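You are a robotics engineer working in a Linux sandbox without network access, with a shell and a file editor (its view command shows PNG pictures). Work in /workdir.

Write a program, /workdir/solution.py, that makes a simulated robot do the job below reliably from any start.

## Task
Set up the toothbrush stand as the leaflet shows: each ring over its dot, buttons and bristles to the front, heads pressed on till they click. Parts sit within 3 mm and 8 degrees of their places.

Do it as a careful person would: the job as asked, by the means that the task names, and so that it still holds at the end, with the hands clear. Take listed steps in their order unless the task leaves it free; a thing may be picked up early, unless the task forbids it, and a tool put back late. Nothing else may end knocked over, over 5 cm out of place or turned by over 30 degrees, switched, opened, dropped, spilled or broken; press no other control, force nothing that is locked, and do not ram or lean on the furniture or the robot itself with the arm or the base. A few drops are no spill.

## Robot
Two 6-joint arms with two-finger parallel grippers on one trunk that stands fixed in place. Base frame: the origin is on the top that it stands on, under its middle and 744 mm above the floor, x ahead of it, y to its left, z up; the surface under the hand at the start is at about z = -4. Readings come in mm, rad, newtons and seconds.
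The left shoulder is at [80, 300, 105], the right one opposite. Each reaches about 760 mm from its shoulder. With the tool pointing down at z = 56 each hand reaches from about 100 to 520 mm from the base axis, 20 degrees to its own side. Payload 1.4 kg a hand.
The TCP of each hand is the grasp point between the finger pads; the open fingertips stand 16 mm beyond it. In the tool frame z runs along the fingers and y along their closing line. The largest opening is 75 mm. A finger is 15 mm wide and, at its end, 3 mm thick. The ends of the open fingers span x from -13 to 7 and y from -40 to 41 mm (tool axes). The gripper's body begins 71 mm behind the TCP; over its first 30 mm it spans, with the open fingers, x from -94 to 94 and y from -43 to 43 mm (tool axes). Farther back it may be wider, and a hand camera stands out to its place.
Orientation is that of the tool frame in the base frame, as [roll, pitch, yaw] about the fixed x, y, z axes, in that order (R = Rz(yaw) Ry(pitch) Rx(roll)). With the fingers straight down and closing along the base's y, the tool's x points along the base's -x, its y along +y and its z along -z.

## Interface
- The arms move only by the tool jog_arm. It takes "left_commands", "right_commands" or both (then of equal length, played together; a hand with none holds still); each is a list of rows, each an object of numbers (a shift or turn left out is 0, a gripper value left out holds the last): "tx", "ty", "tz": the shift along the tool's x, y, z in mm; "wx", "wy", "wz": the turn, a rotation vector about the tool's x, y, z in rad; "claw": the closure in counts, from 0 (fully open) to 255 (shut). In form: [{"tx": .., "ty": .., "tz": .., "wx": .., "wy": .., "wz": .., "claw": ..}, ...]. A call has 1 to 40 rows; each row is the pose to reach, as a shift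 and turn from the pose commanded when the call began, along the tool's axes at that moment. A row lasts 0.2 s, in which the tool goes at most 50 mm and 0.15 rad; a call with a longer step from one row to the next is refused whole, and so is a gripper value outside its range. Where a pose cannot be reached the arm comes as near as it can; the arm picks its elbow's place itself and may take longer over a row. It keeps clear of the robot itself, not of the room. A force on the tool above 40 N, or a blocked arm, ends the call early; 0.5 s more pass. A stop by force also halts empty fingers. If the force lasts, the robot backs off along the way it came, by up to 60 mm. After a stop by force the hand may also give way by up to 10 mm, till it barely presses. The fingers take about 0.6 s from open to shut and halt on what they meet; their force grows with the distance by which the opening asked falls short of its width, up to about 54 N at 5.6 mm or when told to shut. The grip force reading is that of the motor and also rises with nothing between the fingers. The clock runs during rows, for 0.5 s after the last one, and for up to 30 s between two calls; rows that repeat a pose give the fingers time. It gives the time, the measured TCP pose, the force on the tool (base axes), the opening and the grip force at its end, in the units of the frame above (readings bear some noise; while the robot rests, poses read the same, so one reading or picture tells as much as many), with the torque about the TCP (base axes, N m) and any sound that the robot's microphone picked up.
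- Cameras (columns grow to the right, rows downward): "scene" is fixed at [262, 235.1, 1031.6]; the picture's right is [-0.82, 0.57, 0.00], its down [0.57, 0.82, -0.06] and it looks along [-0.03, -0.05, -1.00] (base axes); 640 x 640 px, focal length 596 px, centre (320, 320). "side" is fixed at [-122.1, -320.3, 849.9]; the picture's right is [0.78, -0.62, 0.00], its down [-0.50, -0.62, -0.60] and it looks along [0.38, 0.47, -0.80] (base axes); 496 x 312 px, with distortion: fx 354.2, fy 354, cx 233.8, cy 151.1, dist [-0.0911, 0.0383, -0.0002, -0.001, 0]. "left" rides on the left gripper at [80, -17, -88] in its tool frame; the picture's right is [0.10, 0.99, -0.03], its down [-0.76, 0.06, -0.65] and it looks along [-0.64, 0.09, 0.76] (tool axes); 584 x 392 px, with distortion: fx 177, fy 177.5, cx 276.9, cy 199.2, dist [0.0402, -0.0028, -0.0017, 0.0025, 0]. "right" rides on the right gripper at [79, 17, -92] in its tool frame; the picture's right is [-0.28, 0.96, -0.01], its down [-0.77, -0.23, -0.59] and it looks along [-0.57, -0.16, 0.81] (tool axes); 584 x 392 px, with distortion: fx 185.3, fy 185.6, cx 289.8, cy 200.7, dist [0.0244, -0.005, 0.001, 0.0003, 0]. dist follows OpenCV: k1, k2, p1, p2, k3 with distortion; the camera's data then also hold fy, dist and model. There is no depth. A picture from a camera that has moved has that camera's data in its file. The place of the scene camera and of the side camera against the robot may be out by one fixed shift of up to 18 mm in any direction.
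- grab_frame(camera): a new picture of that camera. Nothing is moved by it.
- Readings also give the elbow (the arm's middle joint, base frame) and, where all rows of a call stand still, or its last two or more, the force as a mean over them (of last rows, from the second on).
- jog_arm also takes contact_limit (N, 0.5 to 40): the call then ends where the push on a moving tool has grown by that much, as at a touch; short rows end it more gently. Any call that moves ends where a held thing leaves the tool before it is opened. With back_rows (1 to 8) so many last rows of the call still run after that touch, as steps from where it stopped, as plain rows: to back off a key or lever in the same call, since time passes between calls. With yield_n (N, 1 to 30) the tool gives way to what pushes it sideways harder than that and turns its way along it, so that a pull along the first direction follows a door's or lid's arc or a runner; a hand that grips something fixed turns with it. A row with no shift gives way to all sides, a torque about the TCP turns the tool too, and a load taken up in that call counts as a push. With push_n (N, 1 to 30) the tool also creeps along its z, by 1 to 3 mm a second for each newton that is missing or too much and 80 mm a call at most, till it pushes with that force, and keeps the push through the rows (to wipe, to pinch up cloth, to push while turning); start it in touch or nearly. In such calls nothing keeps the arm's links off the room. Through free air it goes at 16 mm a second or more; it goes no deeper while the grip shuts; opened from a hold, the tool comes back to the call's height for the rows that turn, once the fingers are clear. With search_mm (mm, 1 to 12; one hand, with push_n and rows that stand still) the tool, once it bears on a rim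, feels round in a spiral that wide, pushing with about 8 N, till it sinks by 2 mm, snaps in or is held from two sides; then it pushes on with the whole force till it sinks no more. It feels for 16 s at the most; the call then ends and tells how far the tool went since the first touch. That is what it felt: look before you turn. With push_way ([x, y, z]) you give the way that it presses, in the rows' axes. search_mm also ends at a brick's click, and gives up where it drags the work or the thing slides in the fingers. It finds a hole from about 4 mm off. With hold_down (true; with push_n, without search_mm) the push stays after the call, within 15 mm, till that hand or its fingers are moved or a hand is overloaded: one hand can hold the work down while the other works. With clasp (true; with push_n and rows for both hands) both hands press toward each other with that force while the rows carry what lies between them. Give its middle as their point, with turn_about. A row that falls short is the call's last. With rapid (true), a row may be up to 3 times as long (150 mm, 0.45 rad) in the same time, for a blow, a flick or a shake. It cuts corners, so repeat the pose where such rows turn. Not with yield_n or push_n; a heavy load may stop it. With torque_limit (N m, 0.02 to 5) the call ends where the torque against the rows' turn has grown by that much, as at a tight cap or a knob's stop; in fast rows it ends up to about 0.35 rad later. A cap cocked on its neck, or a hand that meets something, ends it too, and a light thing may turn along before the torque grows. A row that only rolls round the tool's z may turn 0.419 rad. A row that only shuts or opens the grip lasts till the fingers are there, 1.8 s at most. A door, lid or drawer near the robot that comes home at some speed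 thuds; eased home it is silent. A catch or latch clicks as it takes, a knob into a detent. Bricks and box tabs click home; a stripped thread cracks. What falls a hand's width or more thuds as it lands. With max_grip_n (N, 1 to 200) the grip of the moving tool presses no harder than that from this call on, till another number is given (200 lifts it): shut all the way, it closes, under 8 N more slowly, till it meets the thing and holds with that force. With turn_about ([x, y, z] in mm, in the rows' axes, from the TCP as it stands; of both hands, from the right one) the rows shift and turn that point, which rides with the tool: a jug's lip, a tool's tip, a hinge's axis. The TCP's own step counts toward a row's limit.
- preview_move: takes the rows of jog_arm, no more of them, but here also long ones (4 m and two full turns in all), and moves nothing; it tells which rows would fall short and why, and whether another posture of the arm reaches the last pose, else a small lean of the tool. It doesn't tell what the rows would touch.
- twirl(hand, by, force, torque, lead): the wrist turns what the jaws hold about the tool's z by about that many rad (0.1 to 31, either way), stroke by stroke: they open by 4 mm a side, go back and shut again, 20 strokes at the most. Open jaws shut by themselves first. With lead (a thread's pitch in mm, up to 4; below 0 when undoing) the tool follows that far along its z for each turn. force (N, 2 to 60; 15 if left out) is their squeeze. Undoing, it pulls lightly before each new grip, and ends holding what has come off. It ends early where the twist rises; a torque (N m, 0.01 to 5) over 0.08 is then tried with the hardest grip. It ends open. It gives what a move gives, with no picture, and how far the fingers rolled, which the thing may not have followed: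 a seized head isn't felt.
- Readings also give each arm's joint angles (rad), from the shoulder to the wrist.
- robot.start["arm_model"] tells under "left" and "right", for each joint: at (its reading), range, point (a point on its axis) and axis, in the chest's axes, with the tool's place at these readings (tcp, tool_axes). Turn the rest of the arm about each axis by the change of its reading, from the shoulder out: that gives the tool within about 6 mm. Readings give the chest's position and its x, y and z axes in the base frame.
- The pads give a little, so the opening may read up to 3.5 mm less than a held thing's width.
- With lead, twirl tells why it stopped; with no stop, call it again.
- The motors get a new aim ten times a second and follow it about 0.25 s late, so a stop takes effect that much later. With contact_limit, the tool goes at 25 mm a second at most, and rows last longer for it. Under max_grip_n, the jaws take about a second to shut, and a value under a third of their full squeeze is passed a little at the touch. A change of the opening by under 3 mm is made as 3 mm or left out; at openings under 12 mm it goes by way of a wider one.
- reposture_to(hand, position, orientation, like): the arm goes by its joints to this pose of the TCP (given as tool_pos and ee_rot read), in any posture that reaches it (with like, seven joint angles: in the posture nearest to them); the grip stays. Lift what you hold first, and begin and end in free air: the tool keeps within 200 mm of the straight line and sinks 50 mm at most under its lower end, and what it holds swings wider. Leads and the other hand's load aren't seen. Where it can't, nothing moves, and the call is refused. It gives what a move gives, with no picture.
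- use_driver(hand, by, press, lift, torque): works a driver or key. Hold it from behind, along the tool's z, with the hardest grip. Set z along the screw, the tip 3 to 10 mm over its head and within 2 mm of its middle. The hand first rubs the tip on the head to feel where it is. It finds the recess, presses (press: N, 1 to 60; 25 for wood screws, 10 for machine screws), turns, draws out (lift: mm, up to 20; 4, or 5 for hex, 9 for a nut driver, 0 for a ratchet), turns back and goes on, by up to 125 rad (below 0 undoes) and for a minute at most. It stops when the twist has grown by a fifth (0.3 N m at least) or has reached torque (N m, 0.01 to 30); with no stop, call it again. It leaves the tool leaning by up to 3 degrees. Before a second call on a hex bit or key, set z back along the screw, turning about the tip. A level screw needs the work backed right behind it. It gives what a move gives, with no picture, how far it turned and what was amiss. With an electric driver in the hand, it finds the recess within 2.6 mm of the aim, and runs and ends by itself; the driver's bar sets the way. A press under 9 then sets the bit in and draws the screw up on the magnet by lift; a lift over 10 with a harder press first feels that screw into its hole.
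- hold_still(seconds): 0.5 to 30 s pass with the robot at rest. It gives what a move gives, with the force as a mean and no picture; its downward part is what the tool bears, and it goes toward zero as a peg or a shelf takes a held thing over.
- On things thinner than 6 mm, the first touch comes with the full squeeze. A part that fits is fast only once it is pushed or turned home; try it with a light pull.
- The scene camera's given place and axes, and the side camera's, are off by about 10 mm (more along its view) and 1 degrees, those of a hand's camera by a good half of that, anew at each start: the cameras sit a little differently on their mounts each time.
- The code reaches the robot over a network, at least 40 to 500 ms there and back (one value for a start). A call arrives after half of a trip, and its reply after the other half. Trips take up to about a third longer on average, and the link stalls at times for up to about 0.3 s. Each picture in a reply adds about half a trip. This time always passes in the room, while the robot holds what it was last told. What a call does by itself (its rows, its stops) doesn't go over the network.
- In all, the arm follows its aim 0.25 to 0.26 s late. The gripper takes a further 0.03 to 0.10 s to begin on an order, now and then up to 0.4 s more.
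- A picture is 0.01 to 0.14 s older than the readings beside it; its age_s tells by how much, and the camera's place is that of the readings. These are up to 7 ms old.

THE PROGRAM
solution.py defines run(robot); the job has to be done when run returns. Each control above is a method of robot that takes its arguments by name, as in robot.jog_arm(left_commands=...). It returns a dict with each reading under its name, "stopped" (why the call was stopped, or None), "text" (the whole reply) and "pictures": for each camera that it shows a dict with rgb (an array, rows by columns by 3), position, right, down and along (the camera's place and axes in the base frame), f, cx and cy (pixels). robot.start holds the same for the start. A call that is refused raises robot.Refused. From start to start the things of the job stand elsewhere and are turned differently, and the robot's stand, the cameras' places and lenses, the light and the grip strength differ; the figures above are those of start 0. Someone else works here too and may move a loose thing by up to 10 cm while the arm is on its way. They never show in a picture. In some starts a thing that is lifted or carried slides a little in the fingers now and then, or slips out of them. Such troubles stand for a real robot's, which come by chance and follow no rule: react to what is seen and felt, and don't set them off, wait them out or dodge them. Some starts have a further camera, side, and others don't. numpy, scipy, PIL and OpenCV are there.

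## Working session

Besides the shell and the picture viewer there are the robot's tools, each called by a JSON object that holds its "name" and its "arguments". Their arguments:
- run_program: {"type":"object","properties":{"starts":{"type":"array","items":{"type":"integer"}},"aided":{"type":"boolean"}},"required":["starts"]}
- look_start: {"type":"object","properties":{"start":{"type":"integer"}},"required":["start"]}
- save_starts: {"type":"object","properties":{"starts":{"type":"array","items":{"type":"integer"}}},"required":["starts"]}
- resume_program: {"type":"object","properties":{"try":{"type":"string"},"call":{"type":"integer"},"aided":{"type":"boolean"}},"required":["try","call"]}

Start 0 reads:
t: 0.0
left_tool_pos: [397.7, 293.7, 114.0]
left_ee_rot: [-3.131, -0.012, -3.14]
left_wrist_force: [-0.1, 0.4, 0.4]
left_ft_torque: [0.04, -0.01, -0.01]
left_gripper_width: 75.1
left_gripper_force: 0.1
left_joint angles: [0.01, 0.442, 0.0, 1.33, 1.382, 1.559, 0.014]
left_elbow: [192.8, 297.9, 344.0]
right_tool_pos: [398.1, -294.2, 121.4]
right_ee_rot: [3.133, -0.023, 3.14]
right_wrist_force: [0.2, 0.2, 0.2]
right_ft_torque: [-0.03, -0.01, 0.03]
right_gripper_width: 75.1
right_gripper_force: 0.0
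right_joint angles: [0.01, 0.454, 0.0, 1.283, 1.426, 1.562, 0.012]
right_elbow: [196.0, -299.2, 342.1]
chest position: [0.1, 0.0, 104.9]
chest axes: [[1.0, 0.0, 0.0], [0.0, 1.0, 0.0], [0.0, 0.0, 1.0]]
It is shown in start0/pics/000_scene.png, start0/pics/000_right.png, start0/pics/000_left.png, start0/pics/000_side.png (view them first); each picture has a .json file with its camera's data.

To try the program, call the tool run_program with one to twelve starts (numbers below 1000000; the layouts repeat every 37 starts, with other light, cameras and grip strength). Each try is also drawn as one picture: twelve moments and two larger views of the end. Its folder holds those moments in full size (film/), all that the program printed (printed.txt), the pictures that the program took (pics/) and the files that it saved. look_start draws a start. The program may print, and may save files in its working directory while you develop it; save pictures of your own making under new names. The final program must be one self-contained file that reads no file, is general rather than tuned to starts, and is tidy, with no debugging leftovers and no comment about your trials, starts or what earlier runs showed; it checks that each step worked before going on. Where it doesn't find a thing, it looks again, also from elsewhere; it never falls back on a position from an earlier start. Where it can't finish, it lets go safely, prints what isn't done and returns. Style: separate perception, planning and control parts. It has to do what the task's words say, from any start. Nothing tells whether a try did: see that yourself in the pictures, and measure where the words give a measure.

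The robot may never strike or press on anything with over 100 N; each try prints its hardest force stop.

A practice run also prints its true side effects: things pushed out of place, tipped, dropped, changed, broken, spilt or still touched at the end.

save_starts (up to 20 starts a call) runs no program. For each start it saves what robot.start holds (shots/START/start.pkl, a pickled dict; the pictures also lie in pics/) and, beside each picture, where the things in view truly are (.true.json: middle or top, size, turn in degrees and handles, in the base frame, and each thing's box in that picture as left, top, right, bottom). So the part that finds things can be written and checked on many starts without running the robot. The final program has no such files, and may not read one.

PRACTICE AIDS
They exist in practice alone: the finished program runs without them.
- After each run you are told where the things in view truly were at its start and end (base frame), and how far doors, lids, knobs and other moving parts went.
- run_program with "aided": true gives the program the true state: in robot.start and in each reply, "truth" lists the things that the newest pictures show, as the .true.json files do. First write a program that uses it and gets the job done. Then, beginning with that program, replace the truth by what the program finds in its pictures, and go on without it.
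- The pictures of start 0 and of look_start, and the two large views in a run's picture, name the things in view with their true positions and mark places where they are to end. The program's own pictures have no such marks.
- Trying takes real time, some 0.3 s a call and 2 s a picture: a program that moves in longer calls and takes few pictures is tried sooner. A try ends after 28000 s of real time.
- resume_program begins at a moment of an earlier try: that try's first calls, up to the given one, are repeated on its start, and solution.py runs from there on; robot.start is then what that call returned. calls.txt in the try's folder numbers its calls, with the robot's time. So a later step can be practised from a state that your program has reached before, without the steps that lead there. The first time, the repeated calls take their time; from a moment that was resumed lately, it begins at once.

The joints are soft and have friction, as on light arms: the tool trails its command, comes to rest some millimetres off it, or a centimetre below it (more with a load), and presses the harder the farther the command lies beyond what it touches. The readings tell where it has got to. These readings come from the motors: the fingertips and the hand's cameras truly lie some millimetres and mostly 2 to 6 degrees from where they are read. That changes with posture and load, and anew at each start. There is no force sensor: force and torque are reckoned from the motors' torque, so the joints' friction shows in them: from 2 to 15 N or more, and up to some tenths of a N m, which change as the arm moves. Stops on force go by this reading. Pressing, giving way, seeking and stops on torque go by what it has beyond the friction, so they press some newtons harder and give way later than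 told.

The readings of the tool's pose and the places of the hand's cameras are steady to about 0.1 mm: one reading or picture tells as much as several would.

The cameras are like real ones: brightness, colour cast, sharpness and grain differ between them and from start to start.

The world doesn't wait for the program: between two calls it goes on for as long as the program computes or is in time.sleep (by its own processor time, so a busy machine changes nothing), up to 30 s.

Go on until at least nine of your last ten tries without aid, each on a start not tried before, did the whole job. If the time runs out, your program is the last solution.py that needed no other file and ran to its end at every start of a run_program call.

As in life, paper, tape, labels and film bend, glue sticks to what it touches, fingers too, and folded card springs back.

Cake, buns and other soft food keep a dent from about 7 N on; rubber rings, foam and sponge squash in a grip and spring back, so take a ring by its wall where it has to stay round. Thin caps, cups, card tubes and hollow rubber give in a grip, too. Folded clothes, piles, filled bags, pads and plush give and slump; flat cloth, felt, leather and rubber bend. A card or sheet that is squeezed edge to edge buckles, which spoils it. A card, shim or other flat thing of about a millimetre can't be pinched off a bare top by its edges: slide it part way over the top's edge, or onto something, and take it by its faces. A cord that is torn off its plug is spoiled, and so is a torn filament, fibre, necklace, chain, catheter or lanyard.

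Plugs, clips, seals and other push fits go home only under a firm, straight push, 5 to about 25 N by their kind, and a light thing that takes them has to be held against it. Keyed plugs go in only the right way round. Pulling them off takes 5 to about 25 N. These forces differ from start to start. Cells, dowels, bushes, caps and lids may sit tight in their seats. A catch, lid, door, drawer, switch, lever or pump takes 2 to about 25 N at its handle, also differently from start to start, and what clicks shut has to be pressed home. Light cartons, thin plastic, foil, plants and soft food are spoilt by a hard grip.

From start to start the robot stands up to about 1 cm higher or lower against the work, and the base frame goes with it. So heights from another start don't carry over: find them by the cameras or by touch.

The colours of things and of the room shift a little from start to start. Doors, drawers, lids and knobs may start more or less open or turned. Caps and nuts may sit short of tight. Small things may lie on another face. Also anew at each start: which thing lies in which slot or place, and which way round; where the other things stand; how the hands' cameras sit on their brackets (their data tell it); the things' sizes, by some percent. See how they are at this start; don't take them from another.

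```bash
cd /workdir; ls -laR . | head -50; for f in start0/pics/*.json; do echo $f; cat $f; echo; done; nproc; python -c "import cv2,scipy,numpy;print(cv2.__version__,scipy.__version__,numpy.__version__)"; pip list 2>/dev/null
```

```text
.:
total 16
drwxr-xr-x  4 agent agent 4096 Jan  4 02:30 .
drwxr-xr-x 22 root  root  4096 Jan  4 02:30 ..
drwxr-xr-x  2 agent agent 4096 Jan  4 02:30 pics
drwxr-xr-x  3 agent agent 4096 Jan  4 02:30 start0

./pics:
total 8
drwxr-xr-x 2 agent agent 4096 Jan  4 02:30 .
drwxr-xr-x 4 agent agent 4096 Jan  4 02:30 ..

./start0:
total 12
drwxr-xr-x 3 agent agent 4096 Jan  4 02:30 .
drwxr-xr-x 4 agent agent 4096 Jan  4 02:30 ..
drwxr-xr-x 2 agent agent 4096 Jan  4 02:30 pics

./start0/pics:
total 1484
drwxr-xr-x 2 agent agent   4096 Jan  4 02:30 .
drwxr-xr-x 3 agent agent   4096 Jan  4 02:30 ..
-rw-r--r-- 1 agent agent    274 Jan  1  1970 000_left.json
-rw-r--r-- 1 agent agent 284020 Jan  1  1970 000_left.png
-rw-r--r-- 1 agent agent    273 Jan  1  1970 000_right.json
-rw-r--r-- 1 agent agent 303319 Jan  1  1970 000_right.png
-rw-r--r-- 1 agent agent    193 Jan  1  1970 000_scene.json
-rw-r--r-- 1 agent agent 610499 Jan  1  1970 000_scene.png
-rw-r--r-- 1 agent agent    274 Jan  1  1970 000_side.json
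-rw-r--r-- 1 agent agent 285769 Jan  1  1970 000_side.png
start0/pics/000_left.json
{"position": [317.9, 278.4, 204.5], "right": [-0.1061, 0.9941, 0.0221], "down": [0.7656, 0.0675, 0.6398], "along": [0.6345, 0.0848, -0.7683], "f": 177.0, "cx": 276.9, "cy": 199.2, "fy": 177.5, "dist": [0.0402, -0.0028, -0.0017, 0.0025, 0], "model": "radial", "age_s": 0.117}
start0/pics/000_right.json
{"position": [320.4, -278.5, 216.6], "right": [0.2775, 0.9607, 0.0123], "down": [0.7855, -0.2342, 0.5729], "along": [0.5532, -0.1493, -0.8195], "f": 185.3, "cx": 289.8, "cy": 200.7, "fy": 185.6, "dist": [0.0244, -0.005, 0.001, 0.0003, 0], "model": "radial", "age_s": 0.103}
start0/pics/000_scene.json
{"position": [262.0, 235.1, 1031.6], "right": [-0.821, 0.5709, 0.0], "down": [0.57, 0.8197, -0.0576], "along": [-0.0329, -0.0473, -0.9983], "f": 595.5, "cx": 320.0, "cy": 320.0, "age_s": 0.088}
start0/pics/000_side.json
{"position": [-122.1, -320.3, 849.9], "right": [0.7806, -0.625, 0.0], "down": [-0.499, -0.6232, -0.6023], "along": [0.3764, 0.4701, -0.7983], "f": 354.2, "cx": 233.8, "cy": 151.1, "fy": 354.0, "dist": [-0.0911, 0.0383, -0.0002, -0.001, 0], "model": "radial", "age_s": 0.094}
2
4.12.0 1.16.1 2.3.5
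```

View /workdir/start0/pics/000_scene.png

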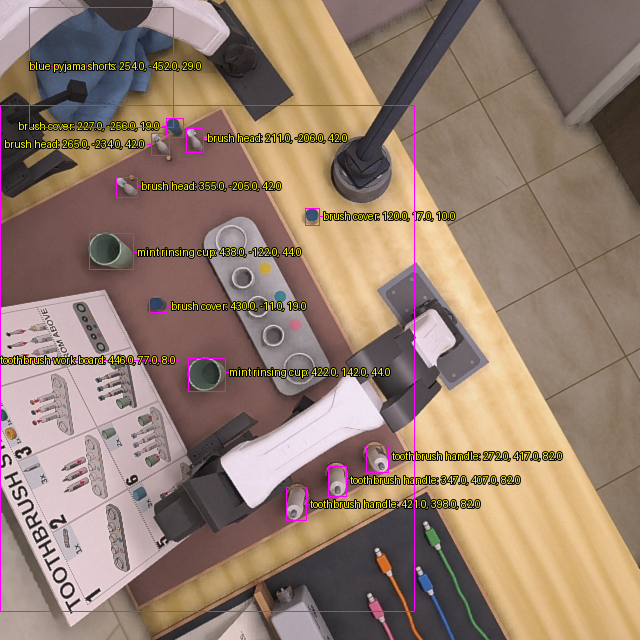

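View /workdir/start0/pics/000_right.png

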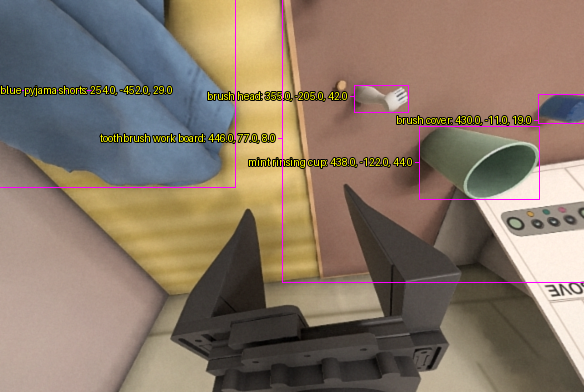

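View /workdir/start0/pics/000_left.png

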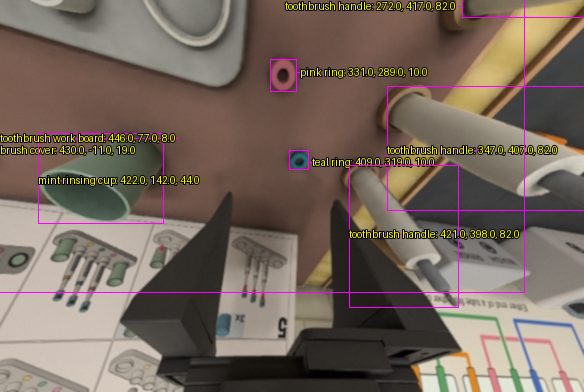

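View /workdir/start0/pics/000_side.png

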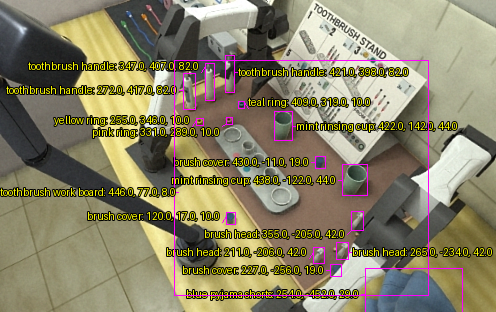

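{"name": "save_starts", "arguments": {"starts": [0,1,2,3,4,5,6,7,8,9,10,11,12,13,14,15,16,17,18,19]}}

```text
shots/0: start.pkl, pics/000_scene.true.json, pics/000_right.true.json, pics/000_left.true.json, pics/000_side.true.json
shots/1: start.pkl, pics/000_scene.true.json, pics/000_right.true.json, pics/000_left.true.json, pics/000_side.true.json
shots/2: start.pkl, pics/000_scene.true.json, pics/000_right.true.json, pics/000_left.true.json, pics/000_side.true.json
shots/3: start.pkl, pics/000_scene.true.json, pics/000_right.true.json, pics/000_left.true.json, pics/000_side.true.json
shots/4: start.pkl, pics/000_scene.true.json, pics/000_right.true.json, pics/000_left.true.json, pics/000_side.true.json
shots/5: start.pkl, pics/000_scene.true.json, pics/000_right.true.json, pics/000_left.true.json, pics/000_side.true.json
shots/6: start.pkl, pics/000_scene.true.json, pics/000_right.true.json, pics/000_left.true.json, pics/000_side.true.json
shots/7: start.pkl, pics/000_scene.true.json, pics/000_right.true.json, pics/000_left.true.json, pics/000_side.true.json
shots/8: start.pkl, pics/000_scene.true.json, pics/000_right.true.json, pics/000_left.true.json, pics/000_side.true.json
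shots/9: start.pkl, pics/000_scene.true.json, pics/000_right.true.json, pics/000_left.true.json, pics/000_side.true.json
start 10: the simulator could not run this start; take another
shots/11: start.pkl, pics/000_scene.true.json, pics/000_right.true.json, pics/000_left.true.json, pics/000_side.true.json
shots/12: start.pkl, pics/000_scene.true.json, pics/000_right.true.json, pics/000_left.true.json, pics/000_side.true.json
shots/13: start.pkl, pics/000_scene.true.json, pics/000_right.true.json, pics/000_left.true.json, pics/000_side.true.json
shots/14: start.pkl, pics/000_scene.true.json, pics/000_right.true.json, pics/000_left.true.json, pics/000_side.true.json
shots/15: start.pkl, pics/000_scene.true.json, pics/000_right.true.json, pics/000_left.true.json, pics/000_side.true.json
shots/16: start.pkl, pics/000_scene.true.json, pics/000_right.true.json, pics/000_left.true.json, pics/000_side.true.json
shots/17: start.pkl, pics/000_scene.true.json, pics/000_right.true.json, pics/000_left.true.json, pics/000_side.true.json
shots/18: start.pkl, pics/000_scene.true.json, pics/000_right.true.json, pics/000_left.true.json, pics/000_side.true.json
shots/19: start.pkl, pics/000_scene.true.json, pics/000_right.true.json, pics/000_left.true.json, pics/000_side.true.json
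```

```bash
cd /workdir; ls -R shots/0; cat shots/0/pics/*scene*.true.json; free -g
```

```text
shots/0:
pics
start.pkl

shots/0/pics:
000_left.json
000_left.png
000_left.true.json
000_right.json
000_right.png
000_right.true.json
000_scene.json
000_scene.png
000_scene.true.json
000_side.json
000_side.png
000_side.true.json
{"time_s": 0.0, "things": [{"name": "toothbrush handle", "centre": [272.0, 417.0, 82.0], "size": [27.0, 27.0, 154.0], "yaw": -67.0, "tilt": 0, "foot_top_z": [5.0, 159.0], "box": [366, 445, 388, 472]}, {"name": "pink ring", "centre": [331.0, 289.0, 10.0], "size": [22.0, 21.0, 9.0], "yaw": 130.0, "tilt": 0, "foot_top_z": [5.0, 14.0]}, {"name": "brush cover", "centre": [227.0, -256.0, 19.0], "size": [24.0, 24.0, 28.0], "yaw": -1.0, "tilt": 0, "foot_top_z": [5.0, 33.0], "box": [166, 118, 183, 137]}, {"name": "toothbrush handle", "centre": [347.0, 407.0, 82.0], "size": [27.0, 27.0, 154.0], "yaw": 136.0, "tilt": 0, "foot_top_z": [5.0, 159.0], "box": [328, 466, 346, 496]}, {"name": "teal ring", "centre": [409.0, 319.0, 10.0], "size": [22.0, 21.0, 9.0], "yaw": 122.0, "tilt": 0, "foot_top_z": [5.0, 14.0]}, {"name": "brush cover", "centre": [120.0, 17.0, 10.0], "size": [24.0, 24.0, 28.0], "yaw": 54.0, "tilt": 0, "foot_top_z": [-4.0, 24.0], "box": [305, 208, 319, 225]}, {"name": "toothbrush handle", "centre": [421.0, 398.0, 82.0], "size": [27.0, 27.0, 154.0], "yaw": -140.0, "tilt": 0, "foot_top_z": [5.0, 159.0], "box": [286, 487, 306, 520]}, {"name": "yellow ring", "centre": [255.0, 346.0, 10.0], "size": [22.0, 21.0, 9.0], "yaw": 53.0, "tilt": 0, "foot_top_z": [5.0, 14.0]}, {"name": "brush cover", "centre": [430.0, -11.0, 19.0], "size": [24.0, 24.0, 28.0], "yaw": -177.0, "tilt": 0, "foot_top_z": [5.0, 33.0], "box": [149, 297, 167, 312]}, {"name": "mint rinsing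 cup", "centre": [422.0, 142.0, 44.0], "size": [54.0, 54.0, 78.0], "yaw": -120.0, "tilt": 0, "foot_top_z": [5.0, 83.0], "box": [188, 358, 225, 391]}, {"name": "mint rinsing cup", "centre": [438.0, -122.0, 44.0], "size": [54.0, 54.0, 78.0], "yaw": -122.0, "tilt": 0, "foot_top_z": [5.0, 83.0], "box": [89, 233, 133, 269]}, {"name": "brush head", "centre": [211.0, -206.0, 42.0], "size": [16.0, 17.0, 74.0], "yaw": -93.0, "tilt": 0, "foot_top_z": [5.0, 79.0], "box": [186, 128, 203, 152]}, {"name": "brush head", "centre": [265.0, -234.0, 42.0], "size": [16.0, 17.0, 74.0], "yaw": -170.0, "tilt": 0, "foot_top_z": [5.0, 79.0], "box": [151, 133, 169, 155]}, {"name": "brush head", "centre": [355.0, -205.0, 42.0], "size": [16.0, 17.0, 74.0], "yaw": -164.0, "tilt": 0, "foot_top_z": [5.0, 79.0], "box": [116, 177, 137, 197]}, {"name": "blue pyjama shorts", "centre": [254.0, -452.0, 29.0], "corners": [[137.0, -398.0, -2.0], [268.0, -581.0, -1.0], [389.0, -466.0, 4.0], [329.0, -337.0, 6.0]], "top_z": 116.0, "own_corners": [[238.0, -498.0, -3.0], [356.0, -507.0, -3.0], [383.0, -401.0, 1.0], [238.0, -356.0, -1.0]], "lies_open": 0.19, "neck": [333.0, -440.0, -3.0], "box": [29, 7, 173, 127]}, {"name": "toothbrush work board", "centre": [446.0, 77.0, 8.0], "size": [720.0, 540.0, 23.0], "yaw": -97.0, "tilt": 0, "foot_top_z": [-4.0, 19.0], "box": [0, 105, 414, 611]}]}               total        used        free      shared  buff/cache   available
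Mem:               3           0           3           0           0           3
Swap:              0           0           0
```

```bash
cd /workdir; python -c "
import pickle
s=pickle.load(open('shots/0/start.pkl','rb'))
for k,v in s.items():
    if k=='pictures':
        for c,p in v.items(): print(c,{a:(b if a!='rgb' else b.shape) for a,b in p.items()})
    else: print(k,repr(v))
"
python -c "
from PIL import Image
ims=[Image.open(f'shots/{i}/pics/000_scene.png') for i in [0,1,2,3,4,5]]
print([i.size for i in ims])
W=Image.new('RGB',(640*3,640*2))
for k,i in enumerate(ims): W.paste(i,(640*(k%3),640*(k//3)))
W.save('pics/m.png')
"
```

```text
stopped None
text 't: 0.0\nleft_tool_pos: [397.7, 293.7, 114.0]\nleft_ee_rot: [-3.131, -0.012, -3.14]\nleft_wrist_force: [-0.1, 0.4, 0.4]\nleft_ft_torque: [0.04, -0.01, -0.01]\nleft_gripper_width: 75.1\nleft_gripper_force: 0.1\nleft_joint angles: [0.01, 0.442, 0.0, 1.33, 1.382, 1.559, 0.014]\nleft_elbow: [192.8, 297.9, 344.0]\nright_tool_pos: [398.1, -294.2, 121.4]\nright_ee_rot: [3.133, -0.023, 3.14]\nright_wrist_force: [0.2, 0.2, 0.2]\nright_ft_torque: [-0.03, -0.01, 0.03]\nright_gripper_width: 75.1\nright_gripper_force: 0.0\nright_joint angles: [0.01, 0.454, 0.0, 1.283, 1.426, 1.562, 0.012]\nright_elbow: [196.0, -299.2, 342.1]\nchest position: [0.1, 0.0, 104.9]\nchest axes: [[1.0, 0.0, 0.0], [0.0, 1.0, 0.0], [0.0, 0.0, 1.0]]'
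t 0.0
left_tool_pos [397.7, 293.7, 114.0]
left_ee_rot [-3.131, -0.012, -3.14]
left_wrist_force [-0.1, 0.4, 0.4]
left_ft_torque [0.04, -0.01, -0.01]
left_gripper_width 75.1
left_gripper_force 0.1
left_joint angles [0.01, 0.442, 0.0, 1.33, 1.382, 1.559, 0.014]
left_elbow [192.8, 297.9, 344.0]
right_tool_pos [398.1, -294.2, 121.4]
right_ee_rot [3.133, -0.023, 3.14]
right_wrist_force [0.2, 0.2, 0.2]
right_ft_torque [-0.03, -0.01, 0.03]
right_gripper_width 75.1
right_gripper_force 0.0
right_joint angles [0.01, 0.454, 0.0, 1.283, 1.426, 1.562, 0.012]
right_elbow [196.0, -299.2, 342.1]
chest position [0.1, 0.0, 104.9]
chest axes [[1.0, 0.0, 0.0], [0.0, 1.0, 0.0], [0.0, 0.0, 1.0]]
scene {'position': array([ 262. ,  235.1, 1031.6]), 'right': array([-0.821 ,  0.5709,  0.    ]), 'down': array([ 0.57  ,  0.8197, -0.0576]), 'along': array([-0.0329, -0.0473, -0.9983]), 'f': 595.5, 'cx': 320.0, 'cy': 320.0, 'age_s': 0.088, 'rgb': (640, 640, 3)}
right {'position': array([ 320.4, -278.5,  216.6]), 'right': array([0.2775, 0.9607, 0.0123]), 'down': array([ 0.7855, -0.2342,  0.5729]), 'along': array([ 0.5532, -0.1493, -0.8195]), 'f': 185.3, 'cx': 289.8, 'cy': 200.7, 'fy': 185.6, 'dist': array([ 0.0244, -0.005 ,  0.001 ,  0.0003,  0.    ]), 'model': 'radial', 'age_s': 0.103, 'rgb': (392, 584, 3)}
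left {'position': array([317.9, 278.4, 204.5]), 'right': array([-0.1061,  0.9941,  0.0221]), 'down': array([0.7656, 0.0675, 0.6398]), 'along': array([ 0.6345,  0.0848, -0.7683]), 'f': 177.0, 'cx': 276.9, 'cy': 199.2, 'fy': 177.5, 'dist': array([ 0.0402, -0.0028, -0.0017,  0.0025,  0.    ]), 'model': 'radial', 'age_s': 0.117, 'rgb': (392, 584, 3)}
side {'position': array([-122.1, -320.3,  849.9]), 'right': array([ 0.7806, -0.625 ,  0.    ]), 'down': array([-0.499 , -0.6232, -0.6023]), 'along': array([ 0.3764,  0.4701, -0.7983]), 'f': 354.2, 'cx': 233.8, 'cy': 151.1, 'fy': 354.0, 'dist': array([-0.0911,  0.0383, -0.0002, -0.001 ,  0.    ]), 'model': 'radial', 'age_s': 0.094, 'rgb': (312, 496, 3)}
arm_model {'left': {'at': [0.01117, 0.44104, 0.00017, 1.33029, 1.38265, 1.55945, 0.01361], 'range': [[-2.58309, 3.01942], [-1.53589, 2.05949], [0.0, 0.0], [0.03491, 3.05433], [-1.53589, 1.53589], [0.03491, 3.10669], [-2.05949, 2.05949]], 'point': [[60.0, 300.0, -40.9], [80.0, 299.8, 0.0], [80.0, 299.8, 0.0], [192.7, 298.5, 238.8], [444.7, 295.7, 248.8], [483.3, 295.2, 174.3], [443.4, 295.3, 139.5]], 'axis': [[0.0, 0.0, -1.0], [0.0112, 0.9999, 0.0], [0.0, 0.0, 0.0], [0.0112, 0.9999, 0.0], [0.0112, 0.9999, 0.0], [0.9999, -0.0112, -0.0122], [0.0124, 0.0113, 0.9999]], 'slides': [False, False, False, False, False, False, False], 'tcp': [397.7, 293.7, 9.1], 'tool_axes': [[-0.9999, -0.0024, 0.0124], [-0.0025, 0.9999, -0.0113], [-0.0124, -0.0113, -0.9999]]}, 'right': {'at': [0.01082, 0.45431, 0.0, 1.28352, 1.42576, 1.5612, 0.01292], 'range': [[-2.58309, 3.01942], [-1.53589, 2.05949], [0.0, 0.0], [0.03491, 3.05433], [-1.53589, 1.53589], [0.03491, 3.10669], [-2.05949, 2.05949]], 'point': [[60.0, -300.0, -40.9], [80.0, -299.8, 0.0], [80.0, -299.8, 0.0], [195.8, -298.5, 237.3], [447.4, -295.8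, 255.7], [485.3, -295.4, 180.9], [445.0, -295.5, 146.4]], 'axis': [[0.0, 0.0, 1.0], [-0.0108, 0.9999, 0.0], [0.0, 0.0, 0.0], [-0.0108, 0.9999, 0.0], [-0.0108, 0.9999, 0.0], [-0.9997, -0.0108, 0.0219], [-0.022, 0.0093, -0.9997]], 'slides': [False, False, False, False, False, False, False], 'tcp': [398.1, -294.2, 16.4], 'tool_axes': [[-0.9998, 0.0021, 0.022], [0.0023, 1.0, 0.0093], [-0.022, 0.0093, -0.9997]]}}
[(640, 640), (640, 640), (640, 640), (640, 640), (640, 640), (640, 640)]
```

View /workdir/pics/m.png

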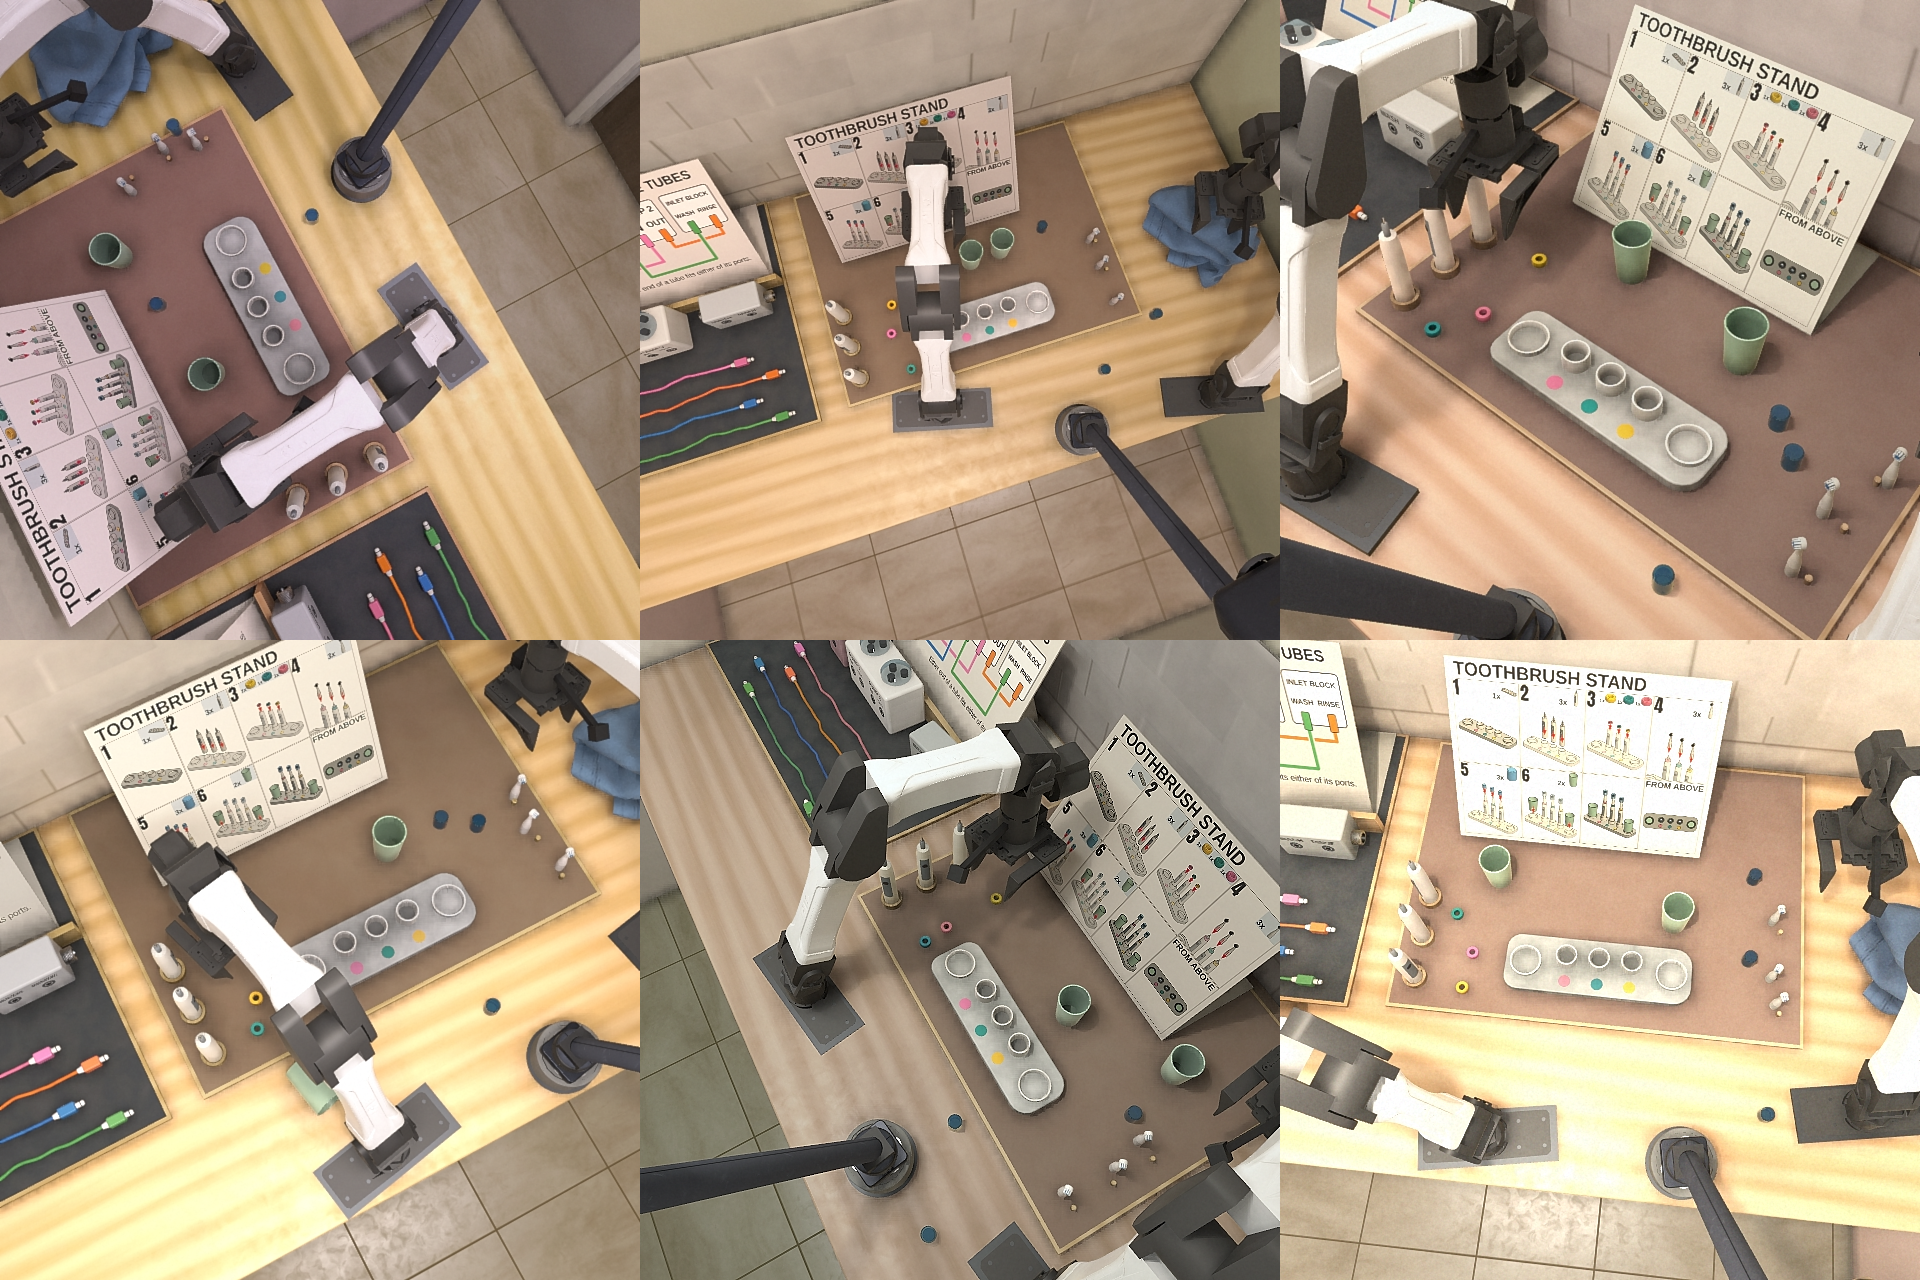

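```bash
cd /workdir; python -c "
from PIL import Image
im=Image.open('shots/2/pics/000_scene.png')
im.crop((280,0,640,340)).resize((1440,1360),Image.LANCZOS).save('pics/a.png')
im.resize((1600,1600),Image.LANCZOS).save('pics/b.png')
for n,l in enumerate([[6,7,8,9,11,12],[13,14,15,16,17,18]]):
  ims=[Image.open(f'shots/{i}/pics/000_scene.png') for i in l]
  W=Image.new('RGB',(640*3,640*2))
  for k,i in enumerate(ims): W.paste(i,(640*(k%3),640*(k//3)))
  W.save(f'pics/m{n}.png')
"
```

```text
(no output)
```

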